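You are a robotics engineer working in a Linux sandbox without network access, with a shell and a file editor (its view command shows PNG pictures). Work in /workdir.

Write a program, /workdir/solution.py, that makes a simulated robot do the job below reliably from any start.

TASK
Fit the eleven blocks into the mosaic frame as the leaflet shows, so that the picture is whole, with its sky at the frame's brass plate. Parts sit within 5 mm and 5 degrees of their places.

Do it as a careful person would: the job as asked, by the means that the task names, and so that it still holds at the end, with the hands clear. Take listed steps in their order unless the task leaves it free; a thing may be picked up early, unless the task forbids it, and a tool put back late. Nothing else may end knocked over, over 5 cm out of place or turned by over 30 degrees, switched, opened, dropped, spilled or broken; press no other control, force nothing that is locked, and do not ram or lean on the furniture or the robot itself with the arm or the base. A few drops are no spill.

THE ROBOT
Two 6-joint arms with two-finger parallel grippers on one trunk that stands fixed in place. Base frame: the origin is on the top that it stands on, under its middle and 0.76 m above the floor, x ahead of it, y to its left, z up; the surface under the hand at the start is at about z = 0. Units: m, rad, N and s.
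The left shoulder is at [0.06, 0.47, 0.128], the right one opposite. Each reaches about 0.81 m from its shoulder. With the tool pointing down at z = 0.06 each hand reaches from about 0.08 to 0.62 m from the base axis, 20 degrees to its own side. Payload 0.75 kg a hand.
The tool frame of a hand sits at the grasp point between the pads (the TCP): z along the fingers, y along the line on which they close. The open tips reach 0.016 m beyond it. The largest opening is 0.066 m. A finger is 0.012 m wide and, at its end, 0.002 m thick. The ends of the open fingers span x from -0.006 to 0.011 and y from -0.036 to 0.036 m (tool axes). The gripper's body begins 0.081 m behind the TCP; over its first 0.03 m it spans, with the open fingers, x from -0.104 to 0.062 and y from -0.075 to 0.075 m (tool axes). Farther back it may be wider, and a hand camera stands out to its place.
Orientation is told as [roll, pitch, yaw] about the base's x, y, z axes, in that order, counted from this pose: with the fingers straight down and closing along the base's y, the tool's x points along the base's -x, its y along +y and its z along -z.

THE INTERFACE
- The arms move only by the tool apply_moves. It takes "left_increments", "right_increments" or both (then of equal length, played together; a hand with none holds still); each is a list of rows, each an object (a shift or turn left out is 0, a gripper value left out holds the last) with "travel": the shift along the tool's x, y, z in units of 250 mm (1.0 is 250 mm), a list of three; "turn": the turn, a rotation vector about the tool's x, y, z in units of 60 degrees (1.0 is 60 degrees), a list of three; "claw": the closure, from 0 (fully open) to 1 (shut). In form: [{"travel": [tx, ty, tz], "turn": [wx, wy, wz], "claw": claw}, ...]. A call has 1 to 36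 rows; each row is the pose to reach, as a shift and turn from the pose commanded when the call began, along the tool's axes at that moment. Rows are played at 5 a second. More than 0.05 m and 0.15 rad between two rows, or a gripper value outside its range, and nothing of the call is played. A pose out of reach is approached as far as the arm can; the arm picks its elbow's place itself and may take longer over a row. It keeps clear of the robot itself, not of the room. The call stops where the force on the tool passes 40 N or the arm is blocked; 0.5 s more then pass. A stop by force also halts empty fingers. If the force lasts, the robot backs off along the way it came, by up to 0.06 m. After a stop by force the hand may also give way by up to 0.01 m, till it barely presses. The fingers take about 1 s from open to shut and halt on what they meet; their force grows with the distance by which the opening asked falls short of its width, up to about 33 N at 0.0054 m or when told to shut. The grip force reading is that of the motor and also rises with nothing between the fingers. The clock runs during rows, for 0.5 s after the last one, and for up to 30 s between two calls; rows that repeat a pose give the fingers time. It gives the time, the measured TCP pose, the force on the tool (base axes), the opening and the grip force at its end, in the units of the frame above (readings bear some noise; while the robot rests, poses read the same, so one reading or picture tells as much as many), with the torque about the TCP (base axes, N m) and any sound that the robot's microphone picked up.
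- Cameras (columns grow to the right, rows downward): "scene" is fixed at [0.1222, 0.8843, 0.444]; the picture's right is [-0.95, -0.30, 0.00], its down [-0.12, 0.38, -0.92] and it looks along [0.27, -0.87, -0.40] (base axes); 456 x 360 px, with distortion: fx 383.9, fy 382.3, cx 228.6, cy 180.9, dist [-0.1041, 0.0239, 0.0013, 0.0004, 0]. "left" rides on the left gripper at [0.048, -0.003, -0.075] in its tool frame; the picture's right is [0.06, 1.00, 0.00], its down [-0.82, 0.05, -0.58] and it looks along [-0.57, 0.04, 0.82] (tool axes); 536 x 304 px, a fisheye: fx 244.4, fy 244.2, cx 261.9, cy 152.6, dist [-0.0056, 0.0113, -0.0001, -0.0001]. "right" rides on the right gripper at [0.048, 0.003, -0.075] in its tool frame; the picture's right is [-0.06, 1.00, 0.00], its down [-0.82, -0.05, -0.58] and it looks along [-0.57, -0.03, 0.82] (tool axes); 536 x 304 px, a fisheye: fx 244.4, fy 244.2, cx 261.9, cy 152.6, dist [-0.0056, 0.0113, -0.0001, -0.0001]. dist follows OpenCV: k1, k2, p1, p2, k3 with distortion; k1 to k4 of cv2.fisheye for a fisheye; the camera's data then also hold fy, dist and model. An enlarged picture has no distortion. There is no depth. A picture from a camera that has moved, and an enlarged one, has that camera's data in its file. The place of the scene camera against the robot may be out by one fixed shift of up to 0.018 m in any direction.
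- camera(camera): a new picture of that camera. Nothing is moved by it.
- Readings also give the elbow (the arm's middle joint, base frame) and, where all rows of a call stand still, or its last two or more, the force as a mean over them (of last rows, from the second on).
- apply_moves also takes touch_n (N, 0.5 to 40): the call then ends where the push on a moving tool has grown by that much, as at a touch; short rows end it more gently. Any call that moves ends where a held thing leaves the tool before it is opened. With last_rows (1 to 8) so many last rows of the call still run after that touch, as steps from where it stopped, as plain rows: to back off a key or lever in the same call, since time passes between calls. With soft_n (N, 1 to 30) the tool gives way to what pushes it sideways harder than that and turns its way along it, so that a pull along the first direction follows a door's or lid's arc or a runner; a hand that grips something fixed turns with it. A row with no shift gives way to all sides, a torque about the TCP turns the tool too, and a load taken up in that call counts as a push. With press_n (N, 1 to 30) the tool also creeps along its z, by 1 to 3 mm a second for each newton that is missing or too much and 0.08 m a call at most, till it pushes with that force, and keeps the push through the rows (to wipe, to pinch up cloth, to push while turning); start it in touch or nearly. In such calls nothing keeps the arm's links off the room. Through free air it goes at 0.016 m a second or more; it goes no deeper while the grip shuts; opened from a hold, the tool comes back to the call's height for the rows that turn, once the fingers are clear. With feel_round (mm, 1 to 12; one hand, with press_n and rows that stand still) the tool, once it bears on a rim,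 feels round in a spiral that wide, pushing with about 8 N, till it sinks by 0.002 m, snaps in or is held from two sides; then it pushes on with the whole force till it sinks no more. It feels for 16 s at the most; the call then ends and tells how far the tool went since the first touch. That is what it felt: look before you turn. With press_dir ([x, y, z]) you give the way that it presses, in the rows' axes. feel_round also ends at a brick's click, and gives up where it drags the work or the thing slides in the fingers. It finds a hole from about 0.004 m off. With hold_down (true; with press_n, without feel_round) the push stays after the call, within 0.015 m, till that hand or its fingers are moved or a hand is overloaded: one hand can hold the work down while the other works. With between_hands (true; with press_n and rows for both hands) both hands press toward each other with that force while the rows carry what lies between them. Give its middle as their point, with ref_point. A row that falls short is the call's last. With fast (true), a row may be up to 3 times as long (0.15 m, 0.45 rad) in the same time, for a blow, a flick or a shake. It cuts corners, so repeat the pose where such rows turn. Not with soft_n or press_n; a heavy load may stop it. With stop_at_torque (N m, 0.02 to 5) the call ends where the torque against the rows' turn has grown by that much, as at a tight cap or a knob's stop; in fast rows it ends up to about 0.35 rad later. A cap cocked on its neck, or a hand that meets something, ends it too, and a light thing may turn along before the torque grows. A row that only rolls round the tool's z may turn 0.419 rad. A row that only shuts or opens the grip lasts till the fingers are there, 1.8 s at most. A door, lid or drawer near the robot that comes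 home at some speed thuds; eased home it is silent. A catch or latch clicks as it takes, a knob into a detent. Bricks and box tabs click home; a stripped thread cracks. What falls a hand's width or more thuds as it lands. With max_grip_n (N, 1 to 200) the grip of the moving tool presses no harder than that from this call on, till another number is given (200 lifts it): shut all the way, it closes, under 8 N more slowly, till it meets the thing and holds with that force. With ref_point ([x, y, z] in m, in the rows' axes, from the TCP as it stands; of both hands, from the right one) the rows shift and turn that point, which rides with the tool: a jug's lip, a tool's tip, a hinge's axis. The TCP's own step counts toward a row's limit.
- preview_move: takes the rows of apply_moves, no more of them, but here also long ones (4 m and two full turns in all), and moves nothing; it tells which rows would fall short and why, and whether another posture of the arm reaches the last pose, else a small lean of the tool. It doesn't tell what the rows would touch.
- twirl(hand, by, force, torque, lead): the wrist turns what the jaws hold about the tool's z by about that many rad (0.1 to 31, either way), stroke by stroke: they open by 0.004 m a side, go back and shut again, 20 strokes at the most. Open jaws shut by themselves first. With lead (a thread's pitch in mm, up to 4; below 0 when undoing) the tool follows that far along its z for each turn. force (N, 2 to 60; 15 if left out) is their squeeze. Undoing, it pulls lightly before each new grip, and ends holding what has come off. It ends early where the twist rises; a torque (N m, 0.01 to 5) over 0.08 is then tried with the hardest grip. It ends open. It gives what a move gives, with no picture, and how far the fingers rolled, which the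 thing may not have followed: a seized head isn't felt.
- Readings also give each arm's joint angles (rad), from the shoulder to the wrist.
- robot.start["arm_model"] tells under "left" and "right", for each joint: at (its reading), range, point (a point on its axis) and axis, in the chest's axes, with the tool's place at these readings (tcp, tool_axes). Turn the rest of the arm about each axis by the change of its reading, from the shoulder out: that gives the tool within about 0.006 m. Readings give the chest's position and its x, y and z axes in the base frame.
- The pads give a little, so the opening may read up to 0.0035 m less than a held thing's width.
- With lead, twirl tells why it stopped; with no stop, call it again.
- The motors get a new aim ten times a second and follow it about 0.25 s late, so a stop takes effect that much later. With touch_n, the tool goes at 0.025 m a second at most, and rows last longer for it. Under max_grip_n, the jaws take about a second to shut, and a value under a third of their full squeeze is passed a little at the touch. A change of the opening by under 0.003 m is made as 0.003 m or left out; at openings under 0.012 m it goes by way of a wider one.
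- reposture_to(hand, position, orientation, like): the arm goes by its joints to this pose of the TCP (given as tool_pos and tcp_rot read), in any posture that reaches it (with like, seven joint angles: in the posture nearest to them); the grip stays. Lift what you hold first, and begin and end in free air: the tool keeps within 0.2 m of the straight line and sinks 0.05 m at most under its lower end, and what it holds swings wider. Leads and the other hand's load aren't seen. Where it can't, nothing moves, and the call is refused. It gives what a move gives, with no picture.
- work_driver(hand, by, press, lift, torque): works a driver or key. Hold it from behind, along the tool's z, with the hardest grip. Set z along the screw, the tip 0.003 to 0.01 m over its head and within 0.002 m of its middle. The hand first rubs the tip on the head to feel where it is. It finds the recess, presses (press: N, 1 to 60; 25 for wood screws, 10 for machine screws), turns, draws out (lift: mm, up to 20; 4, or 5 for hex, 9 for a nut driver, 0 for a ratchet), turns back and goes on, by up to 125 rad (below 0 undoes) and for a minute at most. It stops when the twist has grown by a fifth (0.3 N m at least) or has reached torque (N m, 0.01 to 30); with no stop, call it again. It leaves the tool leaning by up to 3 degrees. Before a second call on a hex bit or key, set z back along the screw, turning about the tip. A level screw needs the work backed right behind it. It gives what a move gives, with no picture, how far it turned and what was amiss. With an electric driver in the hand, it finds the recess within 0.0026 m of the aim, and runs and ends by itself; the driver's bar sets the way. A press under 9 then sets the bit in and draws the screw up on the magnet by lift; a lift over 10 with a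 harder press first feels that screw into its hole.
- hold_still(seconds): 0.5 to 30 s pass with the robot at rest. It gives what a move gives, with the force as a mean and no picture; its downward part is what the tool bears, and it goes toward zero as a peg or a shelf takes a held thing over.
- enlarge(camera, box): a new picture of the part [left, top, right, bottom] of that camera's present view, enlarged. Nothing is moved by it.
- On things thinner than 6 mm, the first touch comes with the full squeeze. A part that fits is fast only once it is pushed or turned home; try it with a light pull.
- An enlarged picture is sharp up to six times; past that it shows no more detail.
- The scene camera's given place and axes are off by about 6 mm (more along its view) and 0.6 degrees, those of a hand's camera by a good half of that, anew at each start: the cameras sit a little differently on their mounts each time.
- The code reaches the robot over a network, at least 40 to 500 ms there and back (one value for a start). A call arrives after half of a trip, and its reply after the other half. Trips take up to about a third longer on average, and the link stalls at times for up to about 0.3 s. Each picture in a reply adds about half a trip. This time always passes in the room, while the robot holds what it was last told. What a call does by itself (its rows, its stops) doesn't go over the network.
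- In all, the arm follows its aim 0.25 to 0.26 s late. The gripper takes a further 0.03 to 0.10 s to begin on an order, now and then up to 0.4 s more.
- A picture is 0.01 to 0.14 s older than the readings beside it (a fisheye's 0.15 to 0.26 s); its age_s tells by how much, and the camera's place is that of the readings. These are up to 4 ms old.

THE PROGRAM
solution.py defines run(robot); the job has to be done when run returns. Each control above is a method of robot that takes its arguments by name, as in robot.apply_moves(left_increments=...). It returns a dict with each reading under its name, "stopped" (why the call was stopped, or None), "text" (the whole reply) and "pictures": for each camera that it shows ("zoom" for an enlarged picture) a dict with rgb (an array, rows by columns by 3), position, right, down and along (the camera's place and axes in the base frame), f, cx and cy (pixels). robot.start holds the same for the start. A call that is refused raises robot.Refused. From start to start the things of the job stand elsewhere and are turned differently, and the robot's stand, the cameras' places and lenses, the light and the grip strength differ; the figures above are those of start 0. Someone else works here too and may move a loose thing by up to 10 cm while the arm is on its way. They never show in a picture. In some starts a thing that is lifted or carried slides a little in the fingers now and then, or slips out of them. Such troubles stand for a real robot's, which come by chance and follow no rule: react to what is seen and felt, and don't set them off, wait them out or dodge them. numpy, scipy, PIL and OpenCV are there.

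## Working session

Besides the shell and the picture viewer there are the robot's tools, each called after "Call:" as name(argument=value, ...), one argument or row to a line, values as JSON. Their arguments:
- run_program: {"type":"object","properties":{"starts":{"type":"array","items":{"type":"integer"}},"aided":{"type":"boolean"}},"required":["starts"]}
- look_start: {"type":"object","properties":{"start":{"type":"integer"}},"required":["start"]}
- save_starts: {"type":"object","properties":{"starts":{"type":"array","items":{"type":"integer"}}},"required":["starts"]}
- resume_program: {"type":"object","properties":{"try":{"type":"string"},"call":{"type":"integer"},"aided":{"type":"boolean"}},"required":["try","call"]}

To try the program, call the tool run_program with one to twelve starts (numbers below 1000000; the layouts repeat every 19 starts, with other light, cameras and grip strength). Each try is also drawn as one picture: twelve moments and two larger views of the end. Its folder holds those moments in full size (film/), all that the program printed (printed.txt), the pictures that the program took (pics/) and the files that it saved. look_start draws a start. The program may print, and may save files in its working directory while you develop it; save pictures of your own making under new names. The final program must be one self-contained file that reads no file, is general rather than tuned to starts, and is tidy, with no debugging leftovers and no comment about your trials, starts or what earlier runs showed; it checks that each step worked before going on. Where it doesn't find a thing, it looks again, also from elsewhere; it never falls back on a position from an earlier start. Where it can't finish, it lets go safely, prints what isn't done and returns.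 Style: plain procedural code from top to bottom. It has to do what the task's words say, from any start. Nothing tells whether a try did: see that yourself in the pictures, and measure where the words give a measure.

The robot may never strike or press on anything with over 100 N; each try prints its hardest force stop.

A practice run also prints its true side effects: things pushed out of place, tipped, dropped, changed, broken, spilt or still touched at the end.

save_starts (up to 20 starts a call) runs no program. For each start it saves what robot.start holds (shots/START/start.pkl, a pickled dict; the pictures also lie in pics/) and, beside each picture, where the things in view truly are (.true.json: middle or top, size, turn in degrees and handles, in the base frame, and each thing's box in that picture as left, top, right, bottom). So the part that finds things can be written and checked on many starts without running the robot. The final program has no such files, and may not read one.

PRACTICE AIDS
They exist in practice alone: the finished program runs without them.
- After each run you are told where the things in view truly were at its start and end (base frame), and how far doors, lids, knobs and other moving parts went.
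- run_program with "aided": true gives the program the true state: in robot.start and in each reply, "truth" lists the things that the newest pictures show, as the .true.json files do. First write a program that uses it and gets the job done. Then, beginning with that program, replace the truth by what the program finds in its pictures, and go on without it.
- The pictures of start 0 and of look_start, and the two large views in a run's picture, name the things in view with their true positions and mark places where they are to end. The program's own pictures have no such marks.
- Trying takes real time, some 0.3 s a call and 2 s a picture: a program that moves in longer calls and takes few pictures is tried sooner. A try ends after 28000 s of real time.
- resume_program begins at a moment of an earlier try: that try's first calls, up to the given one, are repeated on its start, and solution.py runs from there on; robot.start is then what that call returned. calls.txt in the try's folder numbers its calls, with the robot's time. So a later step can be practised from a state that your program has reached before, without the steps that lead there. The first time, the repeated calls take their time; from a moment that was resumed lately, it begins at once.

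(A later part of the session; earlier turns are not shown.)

```bash
cd /workdir; cat src/0_debug.py src/a_geometry.py src/b_models.py src/c_vision.py
```

```text
import pickle, time  #D
def mm(v): return "[" + " ".join("%.1f" % (1000 * a) for a in np.ravel(v)) + "]"  #D
def say(job, *words): print("%d %.0fs" % (job.calls, job.reply["t"]), *words, flush=True)  #D
def debug(job):  #D
    job.log, job.calls, job.reply, robot = [], 0, job.robot.start, job.robot  #D
    last = [robot.start]  #D
    class Spy:  #D
        start, Refused = robot.start, getattr(robot, "Refused", Exception)  #D
        def __getattr__(self, name):  #D
            def call(**args):  #D
                last[0] = getattr(robot, name)(**args); return last[0]  #D
            return call  #D
    job.robot = Spy()  #D
    job.truth = lambda: {t["name"]: t for t in last[0].get("truth", [])}  #D
    def off(key, place):  #D
        t, f = job.truth().get(NAMES[key] + " mosaic block"), {t["name"]: t for t in robot.start.get("truth", [])}.get("mosaic frame")  #D
        if not t or not f or place is None: return "-"  #D
        return mm(carry(place, [0, 0, -0.01]) - t["centre"] + [*f["centre"][:2], 0]) + " yaw %.1f tilt %.1f/%s" % (np.degrees(wrapped(yaw_of(place) - np.radians(t["yaw"]))), np.degrees(tilt_of(place)), t["tilt"])  #D
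    job.off = off  #D
"""Fit the eleven blocks of the mosaic into its frame.

Poses are 4 x 4 matrices in metres. The room's axes lie on the table under the
frame's middle, x away from the robot and z up. The mosaic's axes have the same
origin, x to the picture's right (east) and y toward its sky (north). A block's
axes are the mosaic's, moved to the middle of the block's top face.
"""
from types import SimpleNamespace

import cv2
import numpy as np
from scipy.optimize import minimize
from scipy.spatial.transform import Rotation

# ---------------------------------------------------------------- the mosaic

TILING = np.array([list(row) for row in (
    "SShmckk",
    "SShmcck",
    "TNNmPPk",
    "TTNZPPB",
    "TNNZZPB",
    "LLLLZBB")])
# In the order of the leaflet's steps.
NAMES = {"S": "square", "h": "short", "m": "middling", "c": "corner", "T": "tee", "k": "hook",
         "N": "notched", "P": "thick", "Z": "zigzag", "L": "long", "B": "boot"}
MM = 0.001
CELL = 28 * MM
INSET = 0.5 * MM
THICK = 20 * MM
BOARD_Z = 9 * MM
FLOOR_Z = 20 * MM
RIM_Z = 29 * MM
SEAT_Z = FLOOR_Z + THICK


def rot(vector):
    return cv2.Rodrigues(np.asarray(vector, float))[0]


def rotvec(matrix):
    return Rotation.from_matrix(matrix[:3, :3]).as_rotvec()


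def pose(place=(0, 0, 0), turn=(0, 0, 0)):
    """A pose from a place and a rotation vector or matrix."""
    result = np.eye(4)
    result[:3, :3] = turn if np.ndim(turn) == 2 else rot(turn)
    result[:3, 3] = place
    return result


def inv(frame):
    return pose(-frame[:3, :3].T @ frame[:3, 3], frame[:3, :3].T)


def carry(frame, points):
    return np.asarray(points) @ frame[:3, :3].T + frame[:3, 3]


def shifted(frame, shift):
    return pose(shift) @ frame


def nudged(frame, step):
    """The pose after a shift and a turn about its own origin, both along the outer axes."""
    return pose(frame[:3, 3] + step[:3], rot(step[3:]) @ frame[:3, :3])


def gap(start, end):
    """The step that nudges one pose onto another."""
    return np.r_[end[:3, 3] - start[:3, 3], rotvec(end[:3, :3] @ start[:3, :3].T)]


def yaw_of(frame):
    return np.arctan2(frame[1, 0] - frame[0, 1], frame[0, 0] + frame[1, 1])


def tilt_of(frame):
    return np.arccos(np.clip(frame[2, 2], -1, 1))


def at_height(points, z):
    return np.c_[points, np.full(len(points), z)]


def home(key):
    """The block's place in the mosaic's axes."""
    rows, columns = np.nonzero(TILING == key)
    return pose([((columns.min() + columns.max()) / 2 - 3) * CELL,
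                 (2.5 - (rows.min() + rows.max()) / 2) * CELL, SEAT_Z])


def cells(key):
    """The middles of the block's cells in its own axes."""
    rows, columns = np.nonzero(TILING == key)
    return np.c_[columns - 3, 2.5 - rows] * CELL - home(key)[:2, 3]


def outline(key, inset=INSET):
    """The block's corners, anticlockwise, in its own axes."""
    filled, following = np.pad(TILING == key, 1), {}
    for r, c in zip(*np.nonzero(filled)):
        for beside, start, end in (((r - 1, c), (c, r - 1), (c - 1, r - 1)), ((r + 1, c), (c - 1, r), (c, r)),
                                   ((r, c - 1), (c - 1, r - 1), (c - 1, r)), ((r, c + 1), (c, r), (c, r - 1))):
            if not filled[beside]:
                following[start] = end
    path = [min(following)]
    while following[path[-1]] != path[0]:
        path.append(following[path[-1]])
    path = (np.array(path) - [3.5, 3]) * [1, -1]
    before, after = path - np.roll(path, 1, 0), np.roll(path, -1, 0) - path
    inward = (before + after)[:, ::-1] * [-1, 1]
    return (path * CELL + inset * inward - home(key)[:2, 3])[(before * after).sum(1) == 0]


def walk(polygon, step):
    """Evenly spaced points round a polygon, and its direction at each."""
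    sides = np.roll(polygon, -1, 0) - polygon
    lengths = np.linalg.norm(sides, axis=1)
    ends = np.r_[0, np.cumsum(lengths)]
    along = np.arange(step / 2, ends[-1], step)
    side = np.searchsorted(ends, along) - 1
    ways = sides[side] / lengths[side, None]
    return polygon[side] + ways * (along - ends[side])[:, None], ways


def rectangle(x0, x1, y0, y1):
    return np.array([[x0, y0], [x1, y0], [x1, y1], [x0, y1]], float)


# ---------------------------------------------------------------- what things look like

WOOD, SIDE, CLOTH = (205, 165, 110), (110, 82, 48), (150, 172, 160)
FLOOR, RIM, WALL, BRASS = (195, 155, 100), (105, 68, 50), (70, 42, 22), (160, 120, 30)
PRINT, BORDER, FOOT, PLATE = range(4)
RASTER = 6  # pixels per millimetre


def disc(x, y, radius):
    angles = np.linspace(0, 2 * np.pi, 72, endpoint=False)
    return np.c_[x + radius * np.cos(angles), y + radius * np.sin(angles)]


def strip(x0, y0, x1, y1, half, pointed=False):
    """A bar between two points, or a leaf if it is pointed."""
    t = np.linspace(0, 1, 21)[:, None]
    way = np.array([x1 - x0, y1 - y0])
    side = half * np.array([way[1], -way[0]]) / np.hypot(*way)
    if pointed:
        side = side * np.sin(np.pi * (0.0001 + 0.9998 * t) ** 0.84)
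    spine = [x0, y0] + t * way
    return np.vstack([spine + side, (spine - side)[::-1]])


def hill(level, swell, crest, period):
    x = np.linspace(0, 196, 99)
    return np.vstack([np.c_[x, level - swell * np.cos(2 * np.pi * (x - crest) / period)], [[196, 168], [0, 168]]])


def flower(x, y, spread, petal, eye, count, colour, eye_colour):
    petals = [(disc(x + spread * np.sin(a), y - spread * np.cos(a), petal), colour)
              for a in np.arange(count) * 2 * np.pi / count]
    return petals + [(disc(x, y, spread), colour), (disc(x, y, eye), eye_colour)]


def picture_shapes():
    """The leaflet's picture as coloured polygons, in millimetres from its top left corner."""
    yellow, orange, white, pink, dark = (240, 205, 50), (230, 145, 25), (238, 235, 225), (225, 110, 160), (35, 90, 42)
    shapes = [(hill(117.6, 0, 0, 1), (180, 205, 228)), (hill(120.96, 5.87, 97.9, 151.1), (140, 180, 85)),
              (hill(144.43, 4.21, 27.7, 108.6), (75, 145, 65))]
    shapes += [(strip(29.38, 38.57, 29.38 + 31.72 * np.cos(a), 38.57 + 31.72 * np.sin(a), 3.09, True), yellow)
               for a in np.arange(12) * np.pi / 6] + [(disc(29.38, 38.57, 14.74), orange)]
    branch = (84.3, 17.45, 121.41, 26.86, 160.55, 28.54, 196, 16.94)
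    shapes += [(strip(*branch[i:i + 4], 1.2), (105, 70, 40)) for i in (0, 2, 4)]
    shapes += [(strip(*leaf, 5.57, True), (45, 120, 50)) for leaf in (
        (86.02, 17.69, 60.91, 15.43), (107.71, 23.61, 89.69, 41.5), (123.63, 26.87, 114.58, 2.74),
        (156.84, 28.45, 143.97, 6.48), (176.41, 23.65, 182.94, 48.14))]
    for i, (x, y) in enumerate((
            (151.81, 50.21), (160.43, 39.39), (142.22, 43.35), (164.59, 52.47), (170.02, 69.84), (145.03, 68.22),
            (136.58, 59.26), (154.8, 62.22), (131.1, 71.28), (158.67, 73.42), (146.29, 81.18))):
        shapes += [(disc(x, y, 6.5), (140, 25, 45) if i in (0, 1, 10) else (205, 30, 35)),
                   (disc(x - 2.13, y - 2.17, 1.47), (240, 160, 145))]
    shapes += [(strip(70.54, 92, 74.53, 126.18, 1.5), dark), (strip(74.53, 126.18, 68.59, 168, 1.5), dark),
               (strip(71.37, 151.04, 37.51, 131.56, 8.6, True), dark),
               (strip(72.7, 142.71, 108.11, 126.34, 8.6, True), dark)]
    shapes += flower(70.56, 89.03, 18.26, 11.76, 8.94, 5, (45, 70, 165), yellow)
    shapes += flower(19.62, 117.73, 7.36, 4.73, 3.64, 5, pink, white)
    shapes += flower(174.45, 127.71, 7.36, 4.73, 3.64, 5, pink, white)
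    shapes += flower(133.19, 141.11, 8.52, 5.58, 4.14, 6, white, orange)
    return shapes + [(rectangle(*band), (150, 35, 45)) for band in (
        (-5, 5.75, -5, 175), (190.4, 200, -5, 175), (-5, 200, -5, 5.75), (-5, 200, 162.35, 175))]


def paint(shapes):
    v = np.arange(168 * RASTER) / RASTER
    sky = np.stack([np.interp(v, [0, 60, 118], c) for c in ((110, 180, 220), (160, 200, 222), (210, 220, 210))], -1)
    image = np.repeat(sky[:, None], 196 * RASTER, 1).astype(np.uint8)
    for polygon, colour in shapes:
        cv2.fillPoly(image, [np.int32(polygon * RASTER * 16)], colour, cv2.LINE_8, 4)
    return image.astype(np.float32)


def printed(image, points):
    """The picture's colour at points in the mosaic's axes."""
    u, v = points[..., 0] / MM + 98, 84 - points[..., 1] / MM
    return image[np.clip(v * RASTER + 0.5, 0, image.shape[0] - 1).astype(int),
                 np.clip(u * RASTER + 0.5, 0, image.shape[1] - 1).astype(int)]


def edges(points, ways, left, right, group, facing=(-99, 99), grain=(0, 1)):
    """Edge points, one to a row, with the step of colour from their left to their right.

    An edge counts only while the wall on its right faces the camera by the given
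    slopes, and while the search compares colours the given distances apart.
    """
    left, right = np.asarray(left, float), np.asarray(right, float)
    step = (right - left) / ((right + left) / 2 + 40)
    step = step / (np.linalg.norm(step, axis=-1, keepdims=True) + 1e-9)
    columns = (points, ways, step, [group], facing, grain)
    return np.hstack([np.broadcast_to(c, (len(points), np.shape(c)[-1])) for c in columns])


def ring(polygon, z, step, *args, **kwargs):
    points, ways = walk(polygon, step)
    return edges(at_height(points, z), at_height(ways, 0), *args, **kwargs)


def block_edges(image, shapes):
    """For each block, the edges of its print, of its top's border and of its foot."""
    points, ways = (np.vstack(part) for part in zip(*(walk(polygon, 1.0) for polygon, _ in shapes)))
    points, ways = (points - [98, 84]) * [MM, -MM], ways * [1, -1]
    right = ways[:, ::-1] * [MM, -MM]
    inner, outer = printed(image, points - 0.35 * right), printed(image, points + 0.35 * right)
    clean = np.abs(inner - outer).sum(1) > 60
    for along in (-0.5 * MM, 0, 0.5 * MM):
        clean &= np.abs(printed(image, points - right + along * ways) - inner).sum(1) < 15
        clean &= np.abs(printed(image, points + right + along * ways) - outer).sum(1) < 15
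    models = {}
    for key in NAMES:
        middle, body = home(key)[:2, 3], np.float32(outline(key, 2 * MM) / MM)
        own = [i for i in np.nonzero(clean)[0]
               if cv2.pointPolygonTest(body, tuple((points[i] - middle) / MM), False) > 0]
        parts = [edges(at_height(points[own] - middle, 0), at_height(ways[own], 0), inner[own], outer[own], PRINT)]
        fine = 0.9 * MM
        for inset, beyond, facing, grain in ((1.07, WOOD, (-99, 99), (0, fine)), (0.8, SIDE, (0.1, 99), (fine, 1)),
                                             (0.7, CLOTH, (-99, 0.1), (fine, 1))):
            border, border_ways = walk(outline(key, inset * MM), MM)
            within = printed(image, border + middle + border_ways[:, ::-1] * [-MM, MM])
            parts.append(edges(at_height(border, 0), at_height(border_ways, 0), within, beyond, BORDER, facing, grain))
        models[key] = np.vstack(parts + [ring(outline(key), -THICK, 2 * MM, SIDE, CLOTH, FOOT, (0.15, 99))])
    return models


def frame_edges():
    """The frame's edges in the mosaic's axes."""
    def box(x, y):
        return rectangle(-x, x, -y, y) * MM
    outside, step = (170, 165, 130), 2 * MM
    parts = [ring(box(112.5, 98.4), RIM_Z, step, RIM, outside, BORDER, (-99, -0.02)),
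             ring(box(112.5, 98.5), RIM_Z, step, RIM, WALL, BORDER, (0.1, 99), (0, 2 * MM)),
             ring(box(98.3, 84.5), RIM_Z, step, FLOOR, RIM, BORDER, (0.03, 99)),
             ring(box(98.75, 84.75), RIM_Z, step, WALL, RIM, BORDER, (-99, -0.1), (0, 2 * MM)),
             ring(box(98.1, 84.05), FLOOR_Z, step, FLOOR, WALL, FOOT, (-99, -0.1)),
             ring(box(112.5, 98.4), FLOOR_Z - 8 * MM, step, WALL, outside, FOOT, (0.1, 99), (2 * MM, 1))]
    return np.vstack(parts + [ring(rectangle(x, x + 40.9, 87.8, 96) * MM, RIM_Z + 0.5 * MM, step, BRASS, RIM, PLATE)
                              for x in (-50, 9.1)])


def finger_edges(width):
    """The fingers' outline in the tool's axes."""
    parts = []
    for side in (1, -1):
        for start, end in (((7.6, -0.1, 16.4), (-0.3, -0.1, 16.5)), ((-2, 0.1, 14.5), (-10.25, 2.4, -8.5)),
                           ((13.64, 12.84, -8.6), (8.84, 2.28, 15.4))):
            points = (np.linspace(start, end, 24) * MM + [0, width / 2, 0]) * [1, side, 1]
            way = (points[-1] - points[0]) * side
            parts.append(edges(points, way / np.linalg.norm(way), (40, 40, 40), (170, 150, 120), BORDER))
    return np.vstack(parts)


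def finger_hulls(width):
    """Points round each finger in the tool's axes."""
    corners = np.array([(x, y, z) for z, xs, ys in ((16.5, (-1.3, 8.7), (0, 2)), (-30, (-18, 19), (3, 22)),
                                                    (-50, (-24, 27), (4, 28))) for x in xs for y in ys]) * MM
    return [(corners + [0, width / 2, 0]) * [1, side, 1] for side in (1, -1)]


SHAPES = picture_shapes()
PICTURE = paint(SHAPES)
EDGES = dict(block_edges(PICTURE, SHAPES), frame=frame_edges())
CELLS = {key: cells(key) for key in NAMES}


# ---------------------------------------------------------------- finding things in a picture

FREE = np.array([0.02, 0.02, 0.02, 0.3, 0.3, 0.3])
FIXED = np.full(6, 1e-6)


def new_view(picture, camera):
    image = picture["rgb"].astype(np.float32)
    return SimpleNamespace(image=image, blurred={0: image}, f=picture["f"], camera=camera,
                           centre=np.array([picture["cx"], picture["cy"]]),
                           hidden=np.zeros(image.shape[:2], np.uint8))


def project(view, seen):
    """Pixels of points given in the camera's axes."""
    return seen[..., :2] / np.maximum(seen[..., 2:], 0.005) * view.f + view.centre


def hide_fingers(view, mount, width):
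    for hull in finger_hulls(width):
        cv2.fillPoly(view.hidden, [cv2.convexHull(np.int32(project(view, carry(inv(mount), hull))))], 1)
    view.hidden = cv2.dilate(view.hidden, np.ones((7, 7), np.uint8))


def in_sight(view, pixels):
    height, width = view.hidden.shape
    u, v = np.clip(pixels[..., 0], 0, width - 1).astype(int), np.clip(pixels[..., 1], 0, height - 1).astype(int)
    return (u > 3) & (v > 3) & (u < width - 4) & (v < height - 4) & (view.hidden[v, u] == 0)


def behind(eye, points, key, place):
    """Which of the points the block hides from the eye."""
    eye, points = carry(inv(place), eye), carry(inv(place), points)
    hidden = np.zeros(len(points), bool)
    for z in (0, -0.008, -0.016):
        spots = eye[:2] + (points[:, :2] - eye[:2]) * ((z - eye[2]) / (points[:, 2:] - eye[2] - 1e-9))
        inside = (np.abs(spots[:, None] - CELLS[key]).max(2) < CELL / 2 + 0.5 * MM).any(1)
        hidden |= inside & (points[:, 2] < z - 0.003)
    return hidden


def match_edges(view, camera, place, model, reach, others):
    """Look across each visible edge of the model, up to reach pixels, for its step of colour."""
    relative = inv(camera) @ place
    span = max(2.0, reach / 3)
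    model = model[::int(np.clip(reach / 3, 1, 3))]
    points, ways = model[:, :3], model[:, 3:6]
    seen, sight = carry(relative, points), inv(relative)[:3, 3] - points
    facing = (sight[:, 0] * ways[:, 1] - sight[:, 1] * ways[:, 0]) / (sight[:, 2] + 1e-9)
    pixels = project(view, seen)
    along = project(view, carry(relative, points + 1e-4 * ways)) - pixels
    along /= np.linalg.norm(along, axis=1, keepdims=True) + 1e-12
    grain = np.maximum(span * seen[:, 2] / view.f, 1e-5)
    due = (facing > model[:, 10]) & (facing <= model[:, 11]) & (grain > model[:, 12]) & (grain <= model[:, 13])
    use = np.nonzero(due & (seen[:, 2] > 0.02) & in_sight(view, pixels))[0]
    for key, other in others.items():
        use = use[~behind(camera[:3, 3], carry(place, points[use]), key, other)]
    found = SimpleNamespace(points=points[use], group=model[use, 9], share=len(use) / max(due.sum(), 1),
                            across=along[use, ::-1] * [-1, 1], target=pixels[use], good=np.zeros(len(use), bool))
    if len(use):
        blur = int(reach / 7)
        if blur not in view.blurred:
            view.blurred[blur] = cv2.GaussianBlur(view.image, (0, 0), blur)
        count = int(np.ceil(4 * reach / span))
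        offsets = np.arange(-count - 3, count + 4) * span / 4
        line = found.target[:, None] + found.across[:, None] * offsets[:, None]
        profile = sum(cv2.remap(view.blurred[blur], np.float32(line + k * along[use, None]), None, cv2.INTER_LINEAR,
                                borderMode=cv2.BORDER_REPLICATE) for k in (-0.8, 0.8)) / 2
        change = (profile[:, 4:] - profile[:, :-4]) / ((profile[:, 4:] + profile[:, :-4]) / 2 + 40)
        wanted = (change * model[use, None, 6:9]).sum(2)
        merit = (wanted - 0.5 * np.sqrt(np.maximum((change ** 2).sum(2) - wanted ** 2, 0)))[:, 1:-1]
        merit[(wanted[:, 1:-1] < wanted[:, 2:]) | (wanted[:, 1:-1] < wanted[:, :-2])] = 0
        offsets, rows = offsets[3:-3], np.arange(len(use))
        best = np.argmax(merit * (1 - 0.5 * (offsets / reach) ** 2), 1)
        before, peak, after = (wanted[rows, best + k] for k in range(3))
        between = np.clip((after - before) / np.maximum(2 * peak - before - after, 1e-6), -1, 1)
        found.target = found.target + found.across * (offsets[best] + between * span / 8)[:, None]
        found.good = merit[rows, best] > 0.04
    return found


def misfit(view, camera, place, found):
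    """Each edge point's distance from its match in pixels, and its gradient by the point's place."""
    seen = carry(inv(camera) @ place, found.points)
    error = ((found.target - project(view, seen)) * found.across).sum(1)
    slope = np.c_[found.across, -(found.across * seen[:, :2]).sum(1) / seen[:, 2]] * view.f / seen[:, 2:]
    return error, slope @ camera[:3, :3].T


def fit(view, places, slacks, reaches, camera_slack=FIXED, models=EDGES, covers={}):
    """Move the things and the camera, each within its slack, till the edges lie on the picture's.

    Gives the camera, the places and for each thing its support (the part of its
    visible edges that was found) and share (the part that is visible).
    """
    keys, camera, places, start = list(places), view.camera, dict(places), dict(places)
    stiffness = np.concatenate([camera_slack] + [slacks[key] for key in keys]) ** -2.0
    for reach in reaches:
        blocks = dict(covers, **{key: places[key] for key in keys if key in NAMES})
        matches = {key: match_edges(view, camera, places[key], models[key], reach,
                                    {k: blocks[k] for k in blocks if k != key}) for key in keys}
        for scale in (reach / 2, reach / 3, reach / 4):
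            normal = np.diag(stiffness)
            pull = stiffness * np.concatenate([gap(camera, view.camera)] + [gap(places[k], start[k]) for k in keys])
            for i, key in enumerate(keys):
                found = matches[key]
                error, slope = misfit(view, camera, places[key], found)
                points = carry(places[key], found.points)
                jacobian = np.c_[-slope, -np.cross(points - camera[:3, 3], slope),
                                 slope, np.cross(points - places[key][:3, 3], slope)]
                weight = found.good * np.array([1, 0.6, 0.3, 0.6])[found.group.astype(int)]
                weight = weight / (1 + (error / scale) ** 2) ** 2 / (reach / 2) ** 2
                index = np.r_[0:6, 6 * i + 6:6 * i + 12]
                normal[np.ix_(index, index)] += jacobian.T @ (jacobian * weight[:, None])
                pull[index] += jacobian.T @ (error * weight)
            steps = np.linalg.solve(normal, pull).reshape(-1, 6)
            camera = nudged(camera, steps[0])
            places = {key: nudged(places[key], step) for key, step in zip(keys, steps[1:])}
    result = SimpleNamespace(camera=camera, places=places, support={}, share={},
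                             spread=np.sqrt(np.diag(np.linalg.inv(normal))).reshape(-1, 6))
    for key, found in matches.items():
        hit = found.good & (np.abs(misfit(view, camera, places[key], found)[0]) < max(0.8, reaches[-1] / 4))
        result.support[key] = [hit[found.group == g].sum() / (np.sum(found.group == g) + 4) for g in range(4)]
        result.share[key] = found.share
    return result


def colour_features(image):
    """Logarithms of colour ratios and, counting less, of brightness."""
    mix = np.float32([[1, -1, 0], [0.5, 0.5, -1], [0.2, 0.2, 0.2]])
    return np.log(np.float32(image) + 30) @ mix.T


def edge_features(features):
    """The direction of the edges, without regard to which side is the brighter."""
    gx, gy = cv2.Sobel(features, -1, 1, 0) / 8, cv2.Sobel(features, -1, 0, 1) / 8
    xx, yy, xy = (gx * gx).sum(2), (gy * gy).sum(2), (gx * gy).sum(2)
    return np.dstack([xx - yy, 2 * xy]) / (xx + yy + 0.03 ** 2)[..., None]


def top_view(view, middle, size, grain):
    """The picture as seen from straight above on the level of middle, and where it is known."""
    axis = np.arange(-size, size, grain / 2) + grain / 4
    grid = np.dstack([*np.meshgrid(axis + middle[0], axis + middle[1]), np.full((len(axis),) * 2, middle[2])])
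    pixels = project(view, carry(inv(view.camera), grid))
    image = cv2.remap(cv2.GaussianBlur(view.image, (0, 0), 0.8), np.float32(pixels), None, cv2.INTER_LINEAR,
                      borderMode=cv2.BORDER_REPLICATE)
    known = in_sight(view, pixels)
    if known.any():
        image[~known] = np.median(image[known], 0)
    image = cv2.resize(image, (len(axis) // 2,) * 2, interpolation=cv2.INTER_AREA)
    return colour_features(cv2.GaussianBlur(image, (0, 0), 0.7)), known[::2, ::2][:len(image), :len(image)]


def template(key, yaw, grain):
    """A turned thing from above: its colours, its mask and its outline."""
    half = np.linalg.norm(EDGES[key][:, :2], axis=1).max() // grain + 2
    axis = (np.arange(3 * (2 * half + 1)) - 3 * half - 1) * grain / 3
    points = np.dstack(np.meshgrid(axis, axis)) @ rot([0, 0, yaw])[:2, :2]
    if key == "frame":
        beyond = (np.abs(points) - [98.5 * MM, 84.5 * MM]).max(2)
        inside, image = beyond < 14 * MM, np.float32(np.where(beyond[..., None] < 0, FLOOR, RIM))
    else:
        inside = (np.abs(points[:, :, None] - CELLS[key]).max(3) <= CELL / 2).any(2)
        image = printed(PICTURE, points + home(key)[:2, 3])
    image, inside = (cv2.GaussianBlur(np.float32(a), (0, 0), 2.2)[1::3, 1::3] for a in (image, inside))
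    return colour_features(image), np.float32(inside > 0.8), edge_features(np.dstack([inside, inside]) * 0.25)


def guesses(view, key, middle, size, count):
    """The likeliest level places of a thing within a square round middle."""
    grain = (5 if key == "frame" else 2.5) * MM
    features, known = top_view(view, middle, size, grain)
    lines = edge_features(features)
    yaws = np.arange(36) * np.pi / 18
    scores = []
    for yaw in yaws:
        colours, mask, rim = template(key, yaw, grain)
        def spread(image, kernel):
            return cv2.filter2D(image, -1, kernel, borderType=cv2.BORDER_REPLICATE)
        mask /= mask.sum()
        mean = (colours * mask[..., None]).sum((0, 1))
        colours = colours - mean
        means = spread(features, mask)
        variance = np.maximum(spread((features ** 2).sum(2), mask) - (means ** 2).sum(2), 0)
        own = ((colours ** 2).sum(2) * mask).sum()
        shared = sum(spread(features[..., c], colours[..., c] * mask) for c in range(3))
        outlined = sum(spread(lines[..., c], rim[..., c]) for c in range(2)) / np.linalg.norm(rim, axis=2).sum()
        scores.append(shared / np.sqrt(own * (variance + 0.15 * own)) + 0.7 * outlined
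                      - 0.6 * np.linalg.norm(means - mean, axis=2))
    scores = np.where(known, scores, -9)
    places = []
    for _ in range(count):
        turn, row, column = np.unravel_index(np.argmax(scores), scores.shape)
        places.append(pose(middle + np.r_[(np.array([column, row]) + 0.5) * grain - size, 0], [0, 0, yaws[turn]]))
        scores[np.arange(turn - 2, turn + 3) % 36, max(row - 3, 0):row + 4, max(column - 3, 0):column + 4] = -9
    return places


def likeness(view, camera, key, place, covers):
    """How well the colours on the block's top agree with its part of the picture, up to 1."""
    spots = (CELLS[key][:, None] + np.mgrid[-12:13:2, -12:13:2].reshape(2, -1).T * MM).reshape(-1, 2)
    points = carry(place, at_height(spots, 0))
    pixels = project(view, carry(inv(camera), points))
    use = in_sight(view, pixels)
    for other in covers:
        use &= ~behind(camera[:3, 3], points, other, covers[other])
    if use.sum() < 50:
        return 0
    seen = colour_features(cv2.remap(view.image, np.float32(pixels[None, use]), None, cv2.INTER_LINEAR)[0])
    known = colour_features(printed(PICTURE, spots[use] + home(key)[:2, 3]))
    cast = np.linalg.norm(seen.mean(0) - known.mean(0))
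    seen, known = seen - seen.mean(0), known - known.mean(0)
    return (seen * known).sum() / np.sqrt((seen ** 2).sum() * (known ** 2).sum() + 1e-6) - max(cast - 0.3, 0)


def block_score(view, result, key, covers):
    """How sure a fitted block is, up to 1; other things reach about 0.55."""
    support = result.support[key]
    alike = likeness(view, result.camera, key, result.places[key], covers)
    return (0.45 * support[PRINT] + 0.25 * support[BORDER] + 0.3 * alike) * min(1, 0.5 + result.share[key])


def track_block(view, key, place, slack=FREE, reach=0.007, covers={}):
    """Fit a block from a place that may be off by about reach; gives its place and a score up to 1."""
    pixels = reach * view.f / max(carry(inv(view.camera), place[:3, 3])[2], 0.05)
    reaches = np.r_[np.geomspace(max(pixels, 4), 3, 5), 2.5]
    result = fit(view, {key: place}, {key: slack}, reaches, covers=covers)
    place = result.places[key]
    return place, block_score(view, result, key, covers)


def find_block(view, key, middle, size, count=6):
    """The block's best place round middle, with its support."""
    best = (None, 0)
    starts = guesses(view, key, middle, size, count)
    leans = [(0, 0, 0)] + [(0.35 * np.cos(a), 0.35 * np.sin(a), 0) for a in np.arange(4) * np.pi / 2]
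    for lean in leans:
        for start in starts:
            place, support = track_block(view, key, start @ pose(turn=lean))
            if support > best[1] and 0.005 < place[2, 3] < 0.08 and tilt_of(place) < 0.9:
                best = (place, support)
            if best[1] > 0.75:
                return best
    return best


def find_frame(view, middle, size):
    """The frame's place with its brass plate to the north, or None."""
    results = [fit(view, {"frame": shifted(start, [0, 0, lift - middle[2]])}, {"frame": FREE * [1, 1, 1, 0.3, 0.3, 1]},
                   [24, 16, 12, 8, 6, 4, 3, 2.5])
               for start in guesses(view, "frame", middle, size, 4) for lift in (0, -0.015, 0.015)]
    place = max(results, key=lambda r: r.support["frame"][BORDER] * r.share["frame"]).places["frame"]
    either = [fit(view, {"frame": place @ pose(turn=[0, 0, yaw])}, {"frame": FREE}, [3, 2.5]) for yaw in (0, np.pi)]
    wrong, right = sorted(either, key=lambda r: r.support["frame"][PLATE])
    support = right.support["frame"]
    if support[BORDER] > 0.6 and right.share["frame"] > 0.5 and support[PLATE] > wrong.support["frame"][PLATE] + 0.1:
        return right.places["frame"]
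    return None


def find_mount(view, mount, width):
    """The camera's true place on the hand, from where it sees the fingers, or None."""
    for shift in sorted(np.mgrid[-1:2, -1:2, -1:2].reshape(3, -1).T * 0.006, key=np.linalg.norm):
        bare = SimpleNamespace(**dict(vars(view), camera=mount @ pose(shift), hidden=0 * view.hidden))
        result = fit(bare, {"fingers": np.eye(4)}, {"fingers": FIXED}, [24, 16, 10, 6, 4, 3, 3],
                     np.array([0.005] * 3 + [0.004] * 3), {"fingers": finger_edges(width)})
        if result.support["fingers"][BORDER] > 0.85:
            return result.camera
    return None
```

```bash
cd /workdir; cat src/d_arm.py
```

```text
# ---------------------------------------------------------------- the arms

DOWN = np.diag([-1.0, 1.0, -1.0])
TIP = np.array([3.7, 0, 16.4]) * MM
WIDEST = 0.066
# The joints are waist, shoulder, elbow, forearm, wrist and roll; all at 0, the arm points straight up.
AXES = (2, 1, 1, 2, 1, 2)
LOWEST = np.array([-2.6, -1.0, 0.42, -1.5, 0.3, -2.99])
HIGHEST = np.array([2.6, 1.35, 2.7, 1.5, 2.15, 2.99])


class Setback(Exception):
    """A step did not work out."""


def read_tool(reply, name):
    return pose(reply[name + "_tool_pos"], Rotation.from_euler("xyz", reply[name + "_tcp_rot"]).as_matrix() @ DOWN)


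def read_camera(picture):
    axes = np.array([picture["right"], picture["down"], picture["along"]]).T
    return pose(picture["position"], Rotation.from_matrix(axes).as_matrix())


def new_arm(start, name, side):
    model, tool = start["arm_model"][name], read_tool(start, name)
    shoulder, elbow, wrist = np.array(model["point"])[[1, 3, 5]]
    upper, fore, hand = np.linalg.norm([elbow - shoulder, wrist - elbow, model["tcp"] - wrist], axis=1)
    mount = inv(tool) @ read_camera(start["pictures"][name])
    arm = SimpleNamespace(name=name, side=side, shoulder=shoulder + start["chest position"], upper=upper, fore=fore,
                          hand=hand, told_mount=mount, mount=mount, offsets=np.zeros(6), fix=np.zeros(6),
                          width=start[name + "_width"], way=np.zeros(6), held=None, hold=None, stopped=False)
    arm.joints = arm.command = inverse(arm, tool)
    return arm


def links(arm, joints):
    """The frames of the six joints and of the tool in the base's axes."""
    frames, frame = [], pose(arm.shoulder)
    for angle, axis, length in zip(joints, AXES, (0, arm.upper, 0, arm.fore, 0, arm.hand)):
        frames.append(frame @ pose(turn=angle * np.eye(3)[axis]))
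        frame = frames[-1] @ pose([0, 0, length])
    return frames + [frame]


def jacobian_of(arm, joints):
    *frames, tool = links(arm, joints)
    axes = np.array([frame[:3, axis] for frame, axis in zip(frames, AXES)])
    return np.c_[np.cross(axes, [tool[:3, 3] - frame[:3, 3] for frame in frames]), axes].T


def inverse(arm, tool):
    """The joint angles for a tool pose in the base's axes; out of reach, the elbow is straight."""
    x, y, z = tool[:3, 3] - arm.hand * tool[:3, 2] - arm.shoulder
    bend = (x * x + y * y + z * z - arm.upper ** 2 - arm.fore ** 2) / (2 * arm.upper * arm.fore)
    waist, elbow = np.arctan2(y, x), np.arccos(np.clip(bend, -1, 1))
    shoulder = np.arctan2(np.hypot(x, y), z) - np.arctan2(arm.fore * np.sin(elbow), arm.upper + arm.fore * np.cos(elbow))
    rest = rot([0, -shoulder - elbow, 0]) @ rot([0, 0, -waist]) @ tool[:3, :3]
    return np.array([waist, shoulder, elbow, np.arctan2(rest[1, 2], rest[0, 2]),
                     np.arccos(np.clip(rest[2, 2], -1, 1)), np.arctan2(rest[2, 1], -rest[2, 0])])


def wrapped(angle):
    return (angle + np.pi) % (2 * np.pi) - np.pi


def tool_of(job, arm, joints=None):
    """Where the tool truly is in the room at these joint readings, or now."""
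    joints = arm.joints if joints is None else joints
    return nudged(inv(job.room) @ links(arm, joints + arm.offsets)[-1], arm.fix)


def posture(job, arm, tool):
    """The joint readings at which the tool truly has this pose in the room, or None."""
    joints = wrapped(inverse(arm, job.room @ nudged(tool, -arm.fix)) - arm.offsets)
    return joints if (joints > LOWEST).all() and (joints < HIGHEST).all() else None


def learn(job, arm, tool):
    """Take a tool pose that was seen in the room into the Kalman filter of the room's place and the joints' offsets."""
    seen, joints = job.room @ tool, arm.joints + arm.offsets
    slope = np.zeros((6, 18))
    slope[:, :6] = -np.eye(6)
    slope[:3, 3:6] = -np.cross(np.eye(3), seen[:3, 3] - job.room[:3, 3]).T
    first = 6 + 6 * job.arms.index(arm)
    slope[:, first:first + 6] = jacobian_of(arm, joints)
    noise = np.diag([0.0015] * 3 + [0.007] * 3) ** 2
    gain = job.doubt @ slope.T @ np.linalg.inv(slope @ job.doubt @ slope.T + noise)
    steps = (gain @ gap(links(arm, joints)[-1], seen)).reshape(3, 6)
    job.doubt = job.doubt - gain @ slope @ job.doubt
    job.room = nudged(job.room, steps[0])
    for each, step in zip(job.arms, steps[1:]):
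        each.offsets, each.fix = each.offsets + step, np.zeros(6)
    arm.fix = gap(tool_of(job, arm), tool)


def lag(arm, joints, way):
    """How far weight and friction leave each joint from its command when it last turned the given way."""
    radius = arm.upper * np.sin(joints[1]) + arm.fore * np.sin(joints[1] + joints[2])
    return (np.array([0, 0.040 * radius, 0.0075, 0, 0, 0])
            - way * np.array([0.0025, 0.025 * radius, 0.0055, 0.0025, 0.0025, 0.0025]))


def note(job, reply):
    for arm in job.arms:
        arm.joints, arm.width = inverse(arm, read_tool(reply, arm.name)), reply[arm.name + "_width"]
    job.reply = reply  #D


def play(job, arm, commands, opening=None):
    """Send joint commands as rows, adding rows where they lie too far apart."""
    dense = [arm.command]
    for command in commands:
        step = np.abs(gap(links(arm, dense[-1])[-1], links(arm, command)[-1]))
        count = int(max(np.linalg.norm(step[:3]) / 0.047, np.linalg.norm(step[3:]) / 0.143)) + 1
        dense += list(np.linspace(dense[-1], command, count + 1)[1:])
    claw = {} if opening is None else {"claw": float(np.clip(1 - opening / WIDEST, 0, 1))}
    for first in range(1, len(dense), 20):
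        back = inv(links(arm, arm.command)[-1])
        rows = [back @ links(arm, command)[-1] for command in dense[first:first + 20]]
        rows = [dict(claw, travel=(row[:3, 3] / 0.25).tolist(), turn=(rotvec(row) * 3 / np.pi).tolist()) for row in rows]
        reply = job.robot.apply_moves(**{arm.name + "_increments": rows})
        note(job, reply)
        arm.command = dense[first:first + 20][-1]
        job.log.append(dict(tag="move", t=reply["t"], hand=arm.name, command=arm.command, joints=arm.joints, way=arm.way, tool=tool_of(job, arm), force=reply[arm.name + "_wrist_force"], width=arm.width, stopped=reply["stopped"], text=reply["text"] if reply["stopped"] or "sound" in reply["text"] or "hear" in reply["text"] else "")); job.calls += 1  #D
        if reply["stopped"]:
            arm.command, arm.way, arm.stopped = arm.joints, np.zeros(6), True
            raise Setback("the %s arm was stopped: %s" % (arm.name, reply["stopped"]))


def follow(job, arm, postures, opening=None, rest=2):
    """Go through joint readings, commanding each beyond the joints' friction."""
    commands, last = [], arm.joints
    for joints in postures:
        arm.way = np.where(np.abs(joints - last) > 0.0005, np.sign(joints - last), arm.way)
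        commands.append(joints - lag(arm, joints, arm.way))
        last = joints
    play(job, arm, commands + commands[-1:] * rest, opening)


def ease(job, arm, tool, point, rows=2):
    """A small move that is exact for a point on the tool, at the price of a slight lean.

    The elbow, which sticks and slips, is left alone, and the shoulder only sinks.
    """
    weights = np.array([10, 10, 3, 0.1, 0.1, 0.5])
    now = job.room @ tool_of(job, arm)
    error = gap(now @ pose(point), job.room @ tool @ pose(point)) * weights
    slope = jacobian_of(arm, arm.joints + arm.offsets)
    slope[:3] += np.cross(slope[3:].T, now[:3, :3] @ point).T
    slope *= weights[:, None]
    for used in ([0, 1, 3, 4, 5], [0, 3, 4, 5]):
        step = np.zeros(6)
        step[used] = np.linalg.lstsq(slope[:, used], error, rcond=None)[0]
        if step[1] > 0.003:
            break
    way = np.where(np.abs(step) > 0.0004, np.sign(step), arm.way)
    command = arm.command + step - lag(arm, arm.joints, way) + lag(arm, arm.joints, arm.way)
    arm.way = way
    play(job, arm, list(np.linspace(arm.command, command, rows + 1)[1:]) + [command])


def set_fingers(job, arm, opening):
    play(job, arm, [arm.command] * 2, opening)


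def reposture(job, arm, joints):
    """Go to a posture by the robot's own way, which also sets the command exactly."""
    tool = links(arm, joints)[-1]
    angles = Rotation.from_matrix(tool[:3, :3] @ DOWN).as_euler("xyz")
    note(job, job.robot.reposture_to(hand=arm.name, position=tool[:3, 3].tolist(), orientation=angles.tolist()))
    arm.command, arm.stopped = joints, False
    job.calls += 1  #D


# ---------------------------------------------------------------- keeping clear

# Boxes as x, y and z ranges in millimetres: the workplace in the room's axes, the robot in the base's.
FURNITURE = ((146, 450, -450, -70, 0, 260),  # drying box
             (102, 150, -345, -327, 65, 190),  # its handle
             (125, 150, -425, -385, 60, 100),  # its knob
             (90, 250, -612, -450, 0, 60),  # its cord
             (40, 250, -612, -565, 0, 200),  # its plug
             (-900, 900, -900, -612, 0, 900),  # wall
             (132, 300, -30, 390, 0, 50), (150, 300, -30, 390, 0, 130), (179, 300, -30, 390, 0, 290),  # leaflet
             (38, 102, 418, 482, 0, 60),  # cup
             (25, 260, 482, 620, 0, 60))  # bowl
GROUND = ((-900, 900, -900, 900, -100, 0), (-120, 120, -400, 400, -100, 9))
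ROBOT = ((-100, 60, -60, 60, 0, 800), (-40, 145, 385, 555, 0, 30), (-40, 145, -555, -385, 0, 30),
         (-10, 125, 405, 535, 0, 160), (-10, 125, -535, -405, 0, 160))
# In the mosaic's axes: floor, rims and the plate's knob.
FRAME = ((-125, 125, -111, 111, 0, 20), (-112.5, -98.5, -98.5, 98.5, 0, 29), (98.5, 112.5, -98.5, 98.5, 0, 29),
         (-112.5, 112.5, -98.5, -84.5, 0, 29), (-112.5, 112.5, 84.5, 98.5, 0, 29), (-5, 5, 87, 97, 0, 34))
# In the tool's axes: rail, bracket, camera and motor.
BODY = ((-26, 26, -76, 76, -105, -72), (-113, -25, -23, 23, -145, -100), (26, 63, -13, 13, -95, -65),
        (-35, 40, -42, 42, -215, -105))


def boxes(ranges, frame=np.eye(4)):
    """Solids, one to a row: the pose that leads into the box's own axes, and its half sizes."""
    ranges = np.reshape(ranges, (-1, 3, 2)) * MM
    return np.array([np.r_[inv(frame @ pose(r.mean(1)))[:3].ravel(), (r[:, 1] - r[:, 0]) / 2] for r in ranges])


def block_boxes(key, place):
    half = (CELL / 2 - INSET) / MM
    return boxes([(x - half, x + half, y - half, y + half, -THICK / MM, 0) for x, y in CELLS[key] / MM], place)


def shell(ranges, step):
    """Points on a box's surface."""
    ranges = np.reshape(ranges, (3, 2))
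    axes = [np.linspace(low, high, int((high - low) / step) + 2) for low, high in ranges]
    points = np.stack(np.meshgrid(*axes), -1).reshape(-1, 3)
    return points[(points[..., None] == ranges).any((1, 2))] * MM


def finger_points(opening):
    depths = (-70, -50, -30, -15, -4, 3, 8, 12, 16.4)
    profile = [np.interp(depths, (-50, -30, 16.4), sizes) for sizes in
               ((-24, -18, -1.3), (27, 19, 8.7), (4, 3, 0), (28, 22, 2))]
    points = np.array([(x, y, z) for z, x0, x1, y0, y1 in zip(depths, *profile)
                       for x in (x0, (x0 + x1) / 2, x1) for y in (y0, y1)]) * MM + [0, opening / 2, 0]
    return np.vstack([points, points * [1, -1, 1]])


def block_points(key):
    points = np.vstack([outline(key), walk(outline(key), 0.009)[0], CELLS[key]])
    return np.vstack([at_height(points, 0), at_height(points, -THICK)])


BODY_POINTS = np.vstack([shell(ranges, 18) for ranges in BODY])


def distances(points, solids):
    """Each point's distance from the nearest solid; below 0 inside it."""
    frames = solids[:, :12].reshape(-1, 3, 4)
    beyond = np.abs(frames[:, :, :3] @ points.T + frames[:, :, 3:]) - solids[:, 12:, None]
    return (np.linalg.norm(np.maximum(beyond, 0), axis=1) + np.minimum(beyond.max(1), 0)).min(0)


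def distance(points, solids):
    return distances(points, solids).min(initial=1)


def scenery(job, blocks):
    """The solids to keep well away from, and the low ones that the fingers work among."""
    return SimpleNamespace(
        tall=np.vstack([boxes(FURNITURE), boxes(ROBOT, inv(job.room))]),
        low=np.vstack([boxes(GROUND), boxes(FRAME, job.mosaic)] + [block_boxes(*item) for item in blocks.items()]))


def room_for(job, arm, scene, joints, extra):
    """How much room is to spare at a posture: for the arm and hand, and for the extra points on the tool."""
    frames = [inv(job.room) @ frame for frame in links(arm, joints + arm.offsets)]
    limbs = np.vstack([carry(frames[1], [[-0.05, 0, 0.22], [-0.06, 0, 0.29]]),
                       carry(frames[2], at_height(np.zeros((7, 2)), np.linspace(0, arm.fore, 7)))])
    tool = tool_of(job, arm, joints)
    body, extra = carry(tool, BODY_POINTS), carry(tool, extra)
    return (min(distance(limbs, scene.tall) - 0.05, distance(body, scene.tall) - 0.008,
                distance(body[body[:, 2] < 0.1], scene.low) - 0.008),
            min(distance(extra, scene.tall) - 0.002, distance(extra[extra[:, 2] < 0.1], scene.low)))


def line(job, arm, tools, step=0.035):
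    """Postures along straight lines through tool poses, swinging about the vertical the way the roll joint can."""
    ends = [posture(job, arm, tool) for tool in tools]
    if any(end is None for end in ends):
        return None
    postures = ends[:1]
    for start, end, change in zip(tools, tools[1:], np.diff(ends, axis=0)):
        swing = change[0] - change[5] + wrapped(yaw_of(end @ inv(start)) - change[0] + change[5])
        rest = gap(nudged(start, np.array([0, 0, 0, 0, 0, swing])), end)
        count = int(max(np.linalg.norm(rest[:3]) / step, (abs(swing) + np.linalg.norm(rest[3:])) / 0.125)) + 1
        for part in np.arange(1, count + 1) / count:
            turn = rot([0, 0, (part - 1) * swing]) @ rot(part * rest[3:]) @ rot([0, 0, swing]) @ start[:3, :3]
            postures.append(posture(job, arm, pose(start[:3, 3] + part * rest[:3], turn)))
            if postures[-1] is None or np.abs(postures[-1] - postures[-2]).max() > 0.5:
                return None
    return postures[1:]


def route(job, arm, scene, start, goal, extra):
    """Postures along the shortest of some simple ways that is clear, or None."""
    def via(tool, height, drawn_in, upright):
        x, y, z = carry(tool, [0, 0, -max(height - tool[2, 3], 0) / max(-tool[2, 2], 0.5)])
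        turn = rot([0, 0, yaw_of(tool @ pose(turn=DOWN))]) @ DOWN if upright else tool[:3, :3]
        return pose([-0.06, np.clip(y, -0.27, 0.3), z] if drawn_in else [x, y, z], turn)

    ends = [posture(job, arm, tool) for tool in (start, goal)]
    if ends[0] is None or ends[1] is None:
        return None
    needed = np.minimum(np.min([room_for(job, arm, scene, joints, extra) for joints in ends], 0) - 0.002, 0.012)
    ways = [[start, goal]]
    for height in (0.09, 0.115, 0.16):
        for first, second, upright in np.ndindex(2, 2, 2):
            ways.append([start, via(start, height, 0, 0), via(start, height, first, 0), via(start, height, first, upright),
                         via(goal, height, second, upright), via(goal, height, second, 0), via(goal, height, 0, 0), goal])
    for way in ways:
        way = [way[0]] + [tool for last, tool in zip(way, way[1:]) if np.abs(tool - last).max() > 1e-6]
        postures = line(job, arm, way if len(way) > 1 else way * 2)
        if postures and all((room_for(job, arm, scene, joints, extra) >= needed).all() for joints in postures):
            return postures
    return None


def load_of(key, hold, opening):
    """Points on the fingers and on the block between them, in the tool's axes."""
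    fingers = finger_points(opening)
    return fingers if key is None else np.vstack([fingers, carry(hold, block_points(key))])


def go(job, arm, goal, opening=None):
    """Take the tool to a pose along a clear way."""
    load = load_of(arm.held, arm.hold, max(arm.width, opening or 0))
    postures = route(job, arm, scenery(job, job.blocks), tool_of(job, arm), goal, load)
    if postures is None:
        raise Setback("no clear way for the %s arm" % arm.name)
    follow(job, arm, postures, opening, 3)


def straight(job, arm, goal, step=0.012, opening=None, rest=2):
    postures = line(job, arm, [tool_of(job, arm), goal], step)
    if postures is None:
        raise Setback("out of the %s arm's reach" % arm.name)
    follow(job, arm, postures, opening, rest)
```

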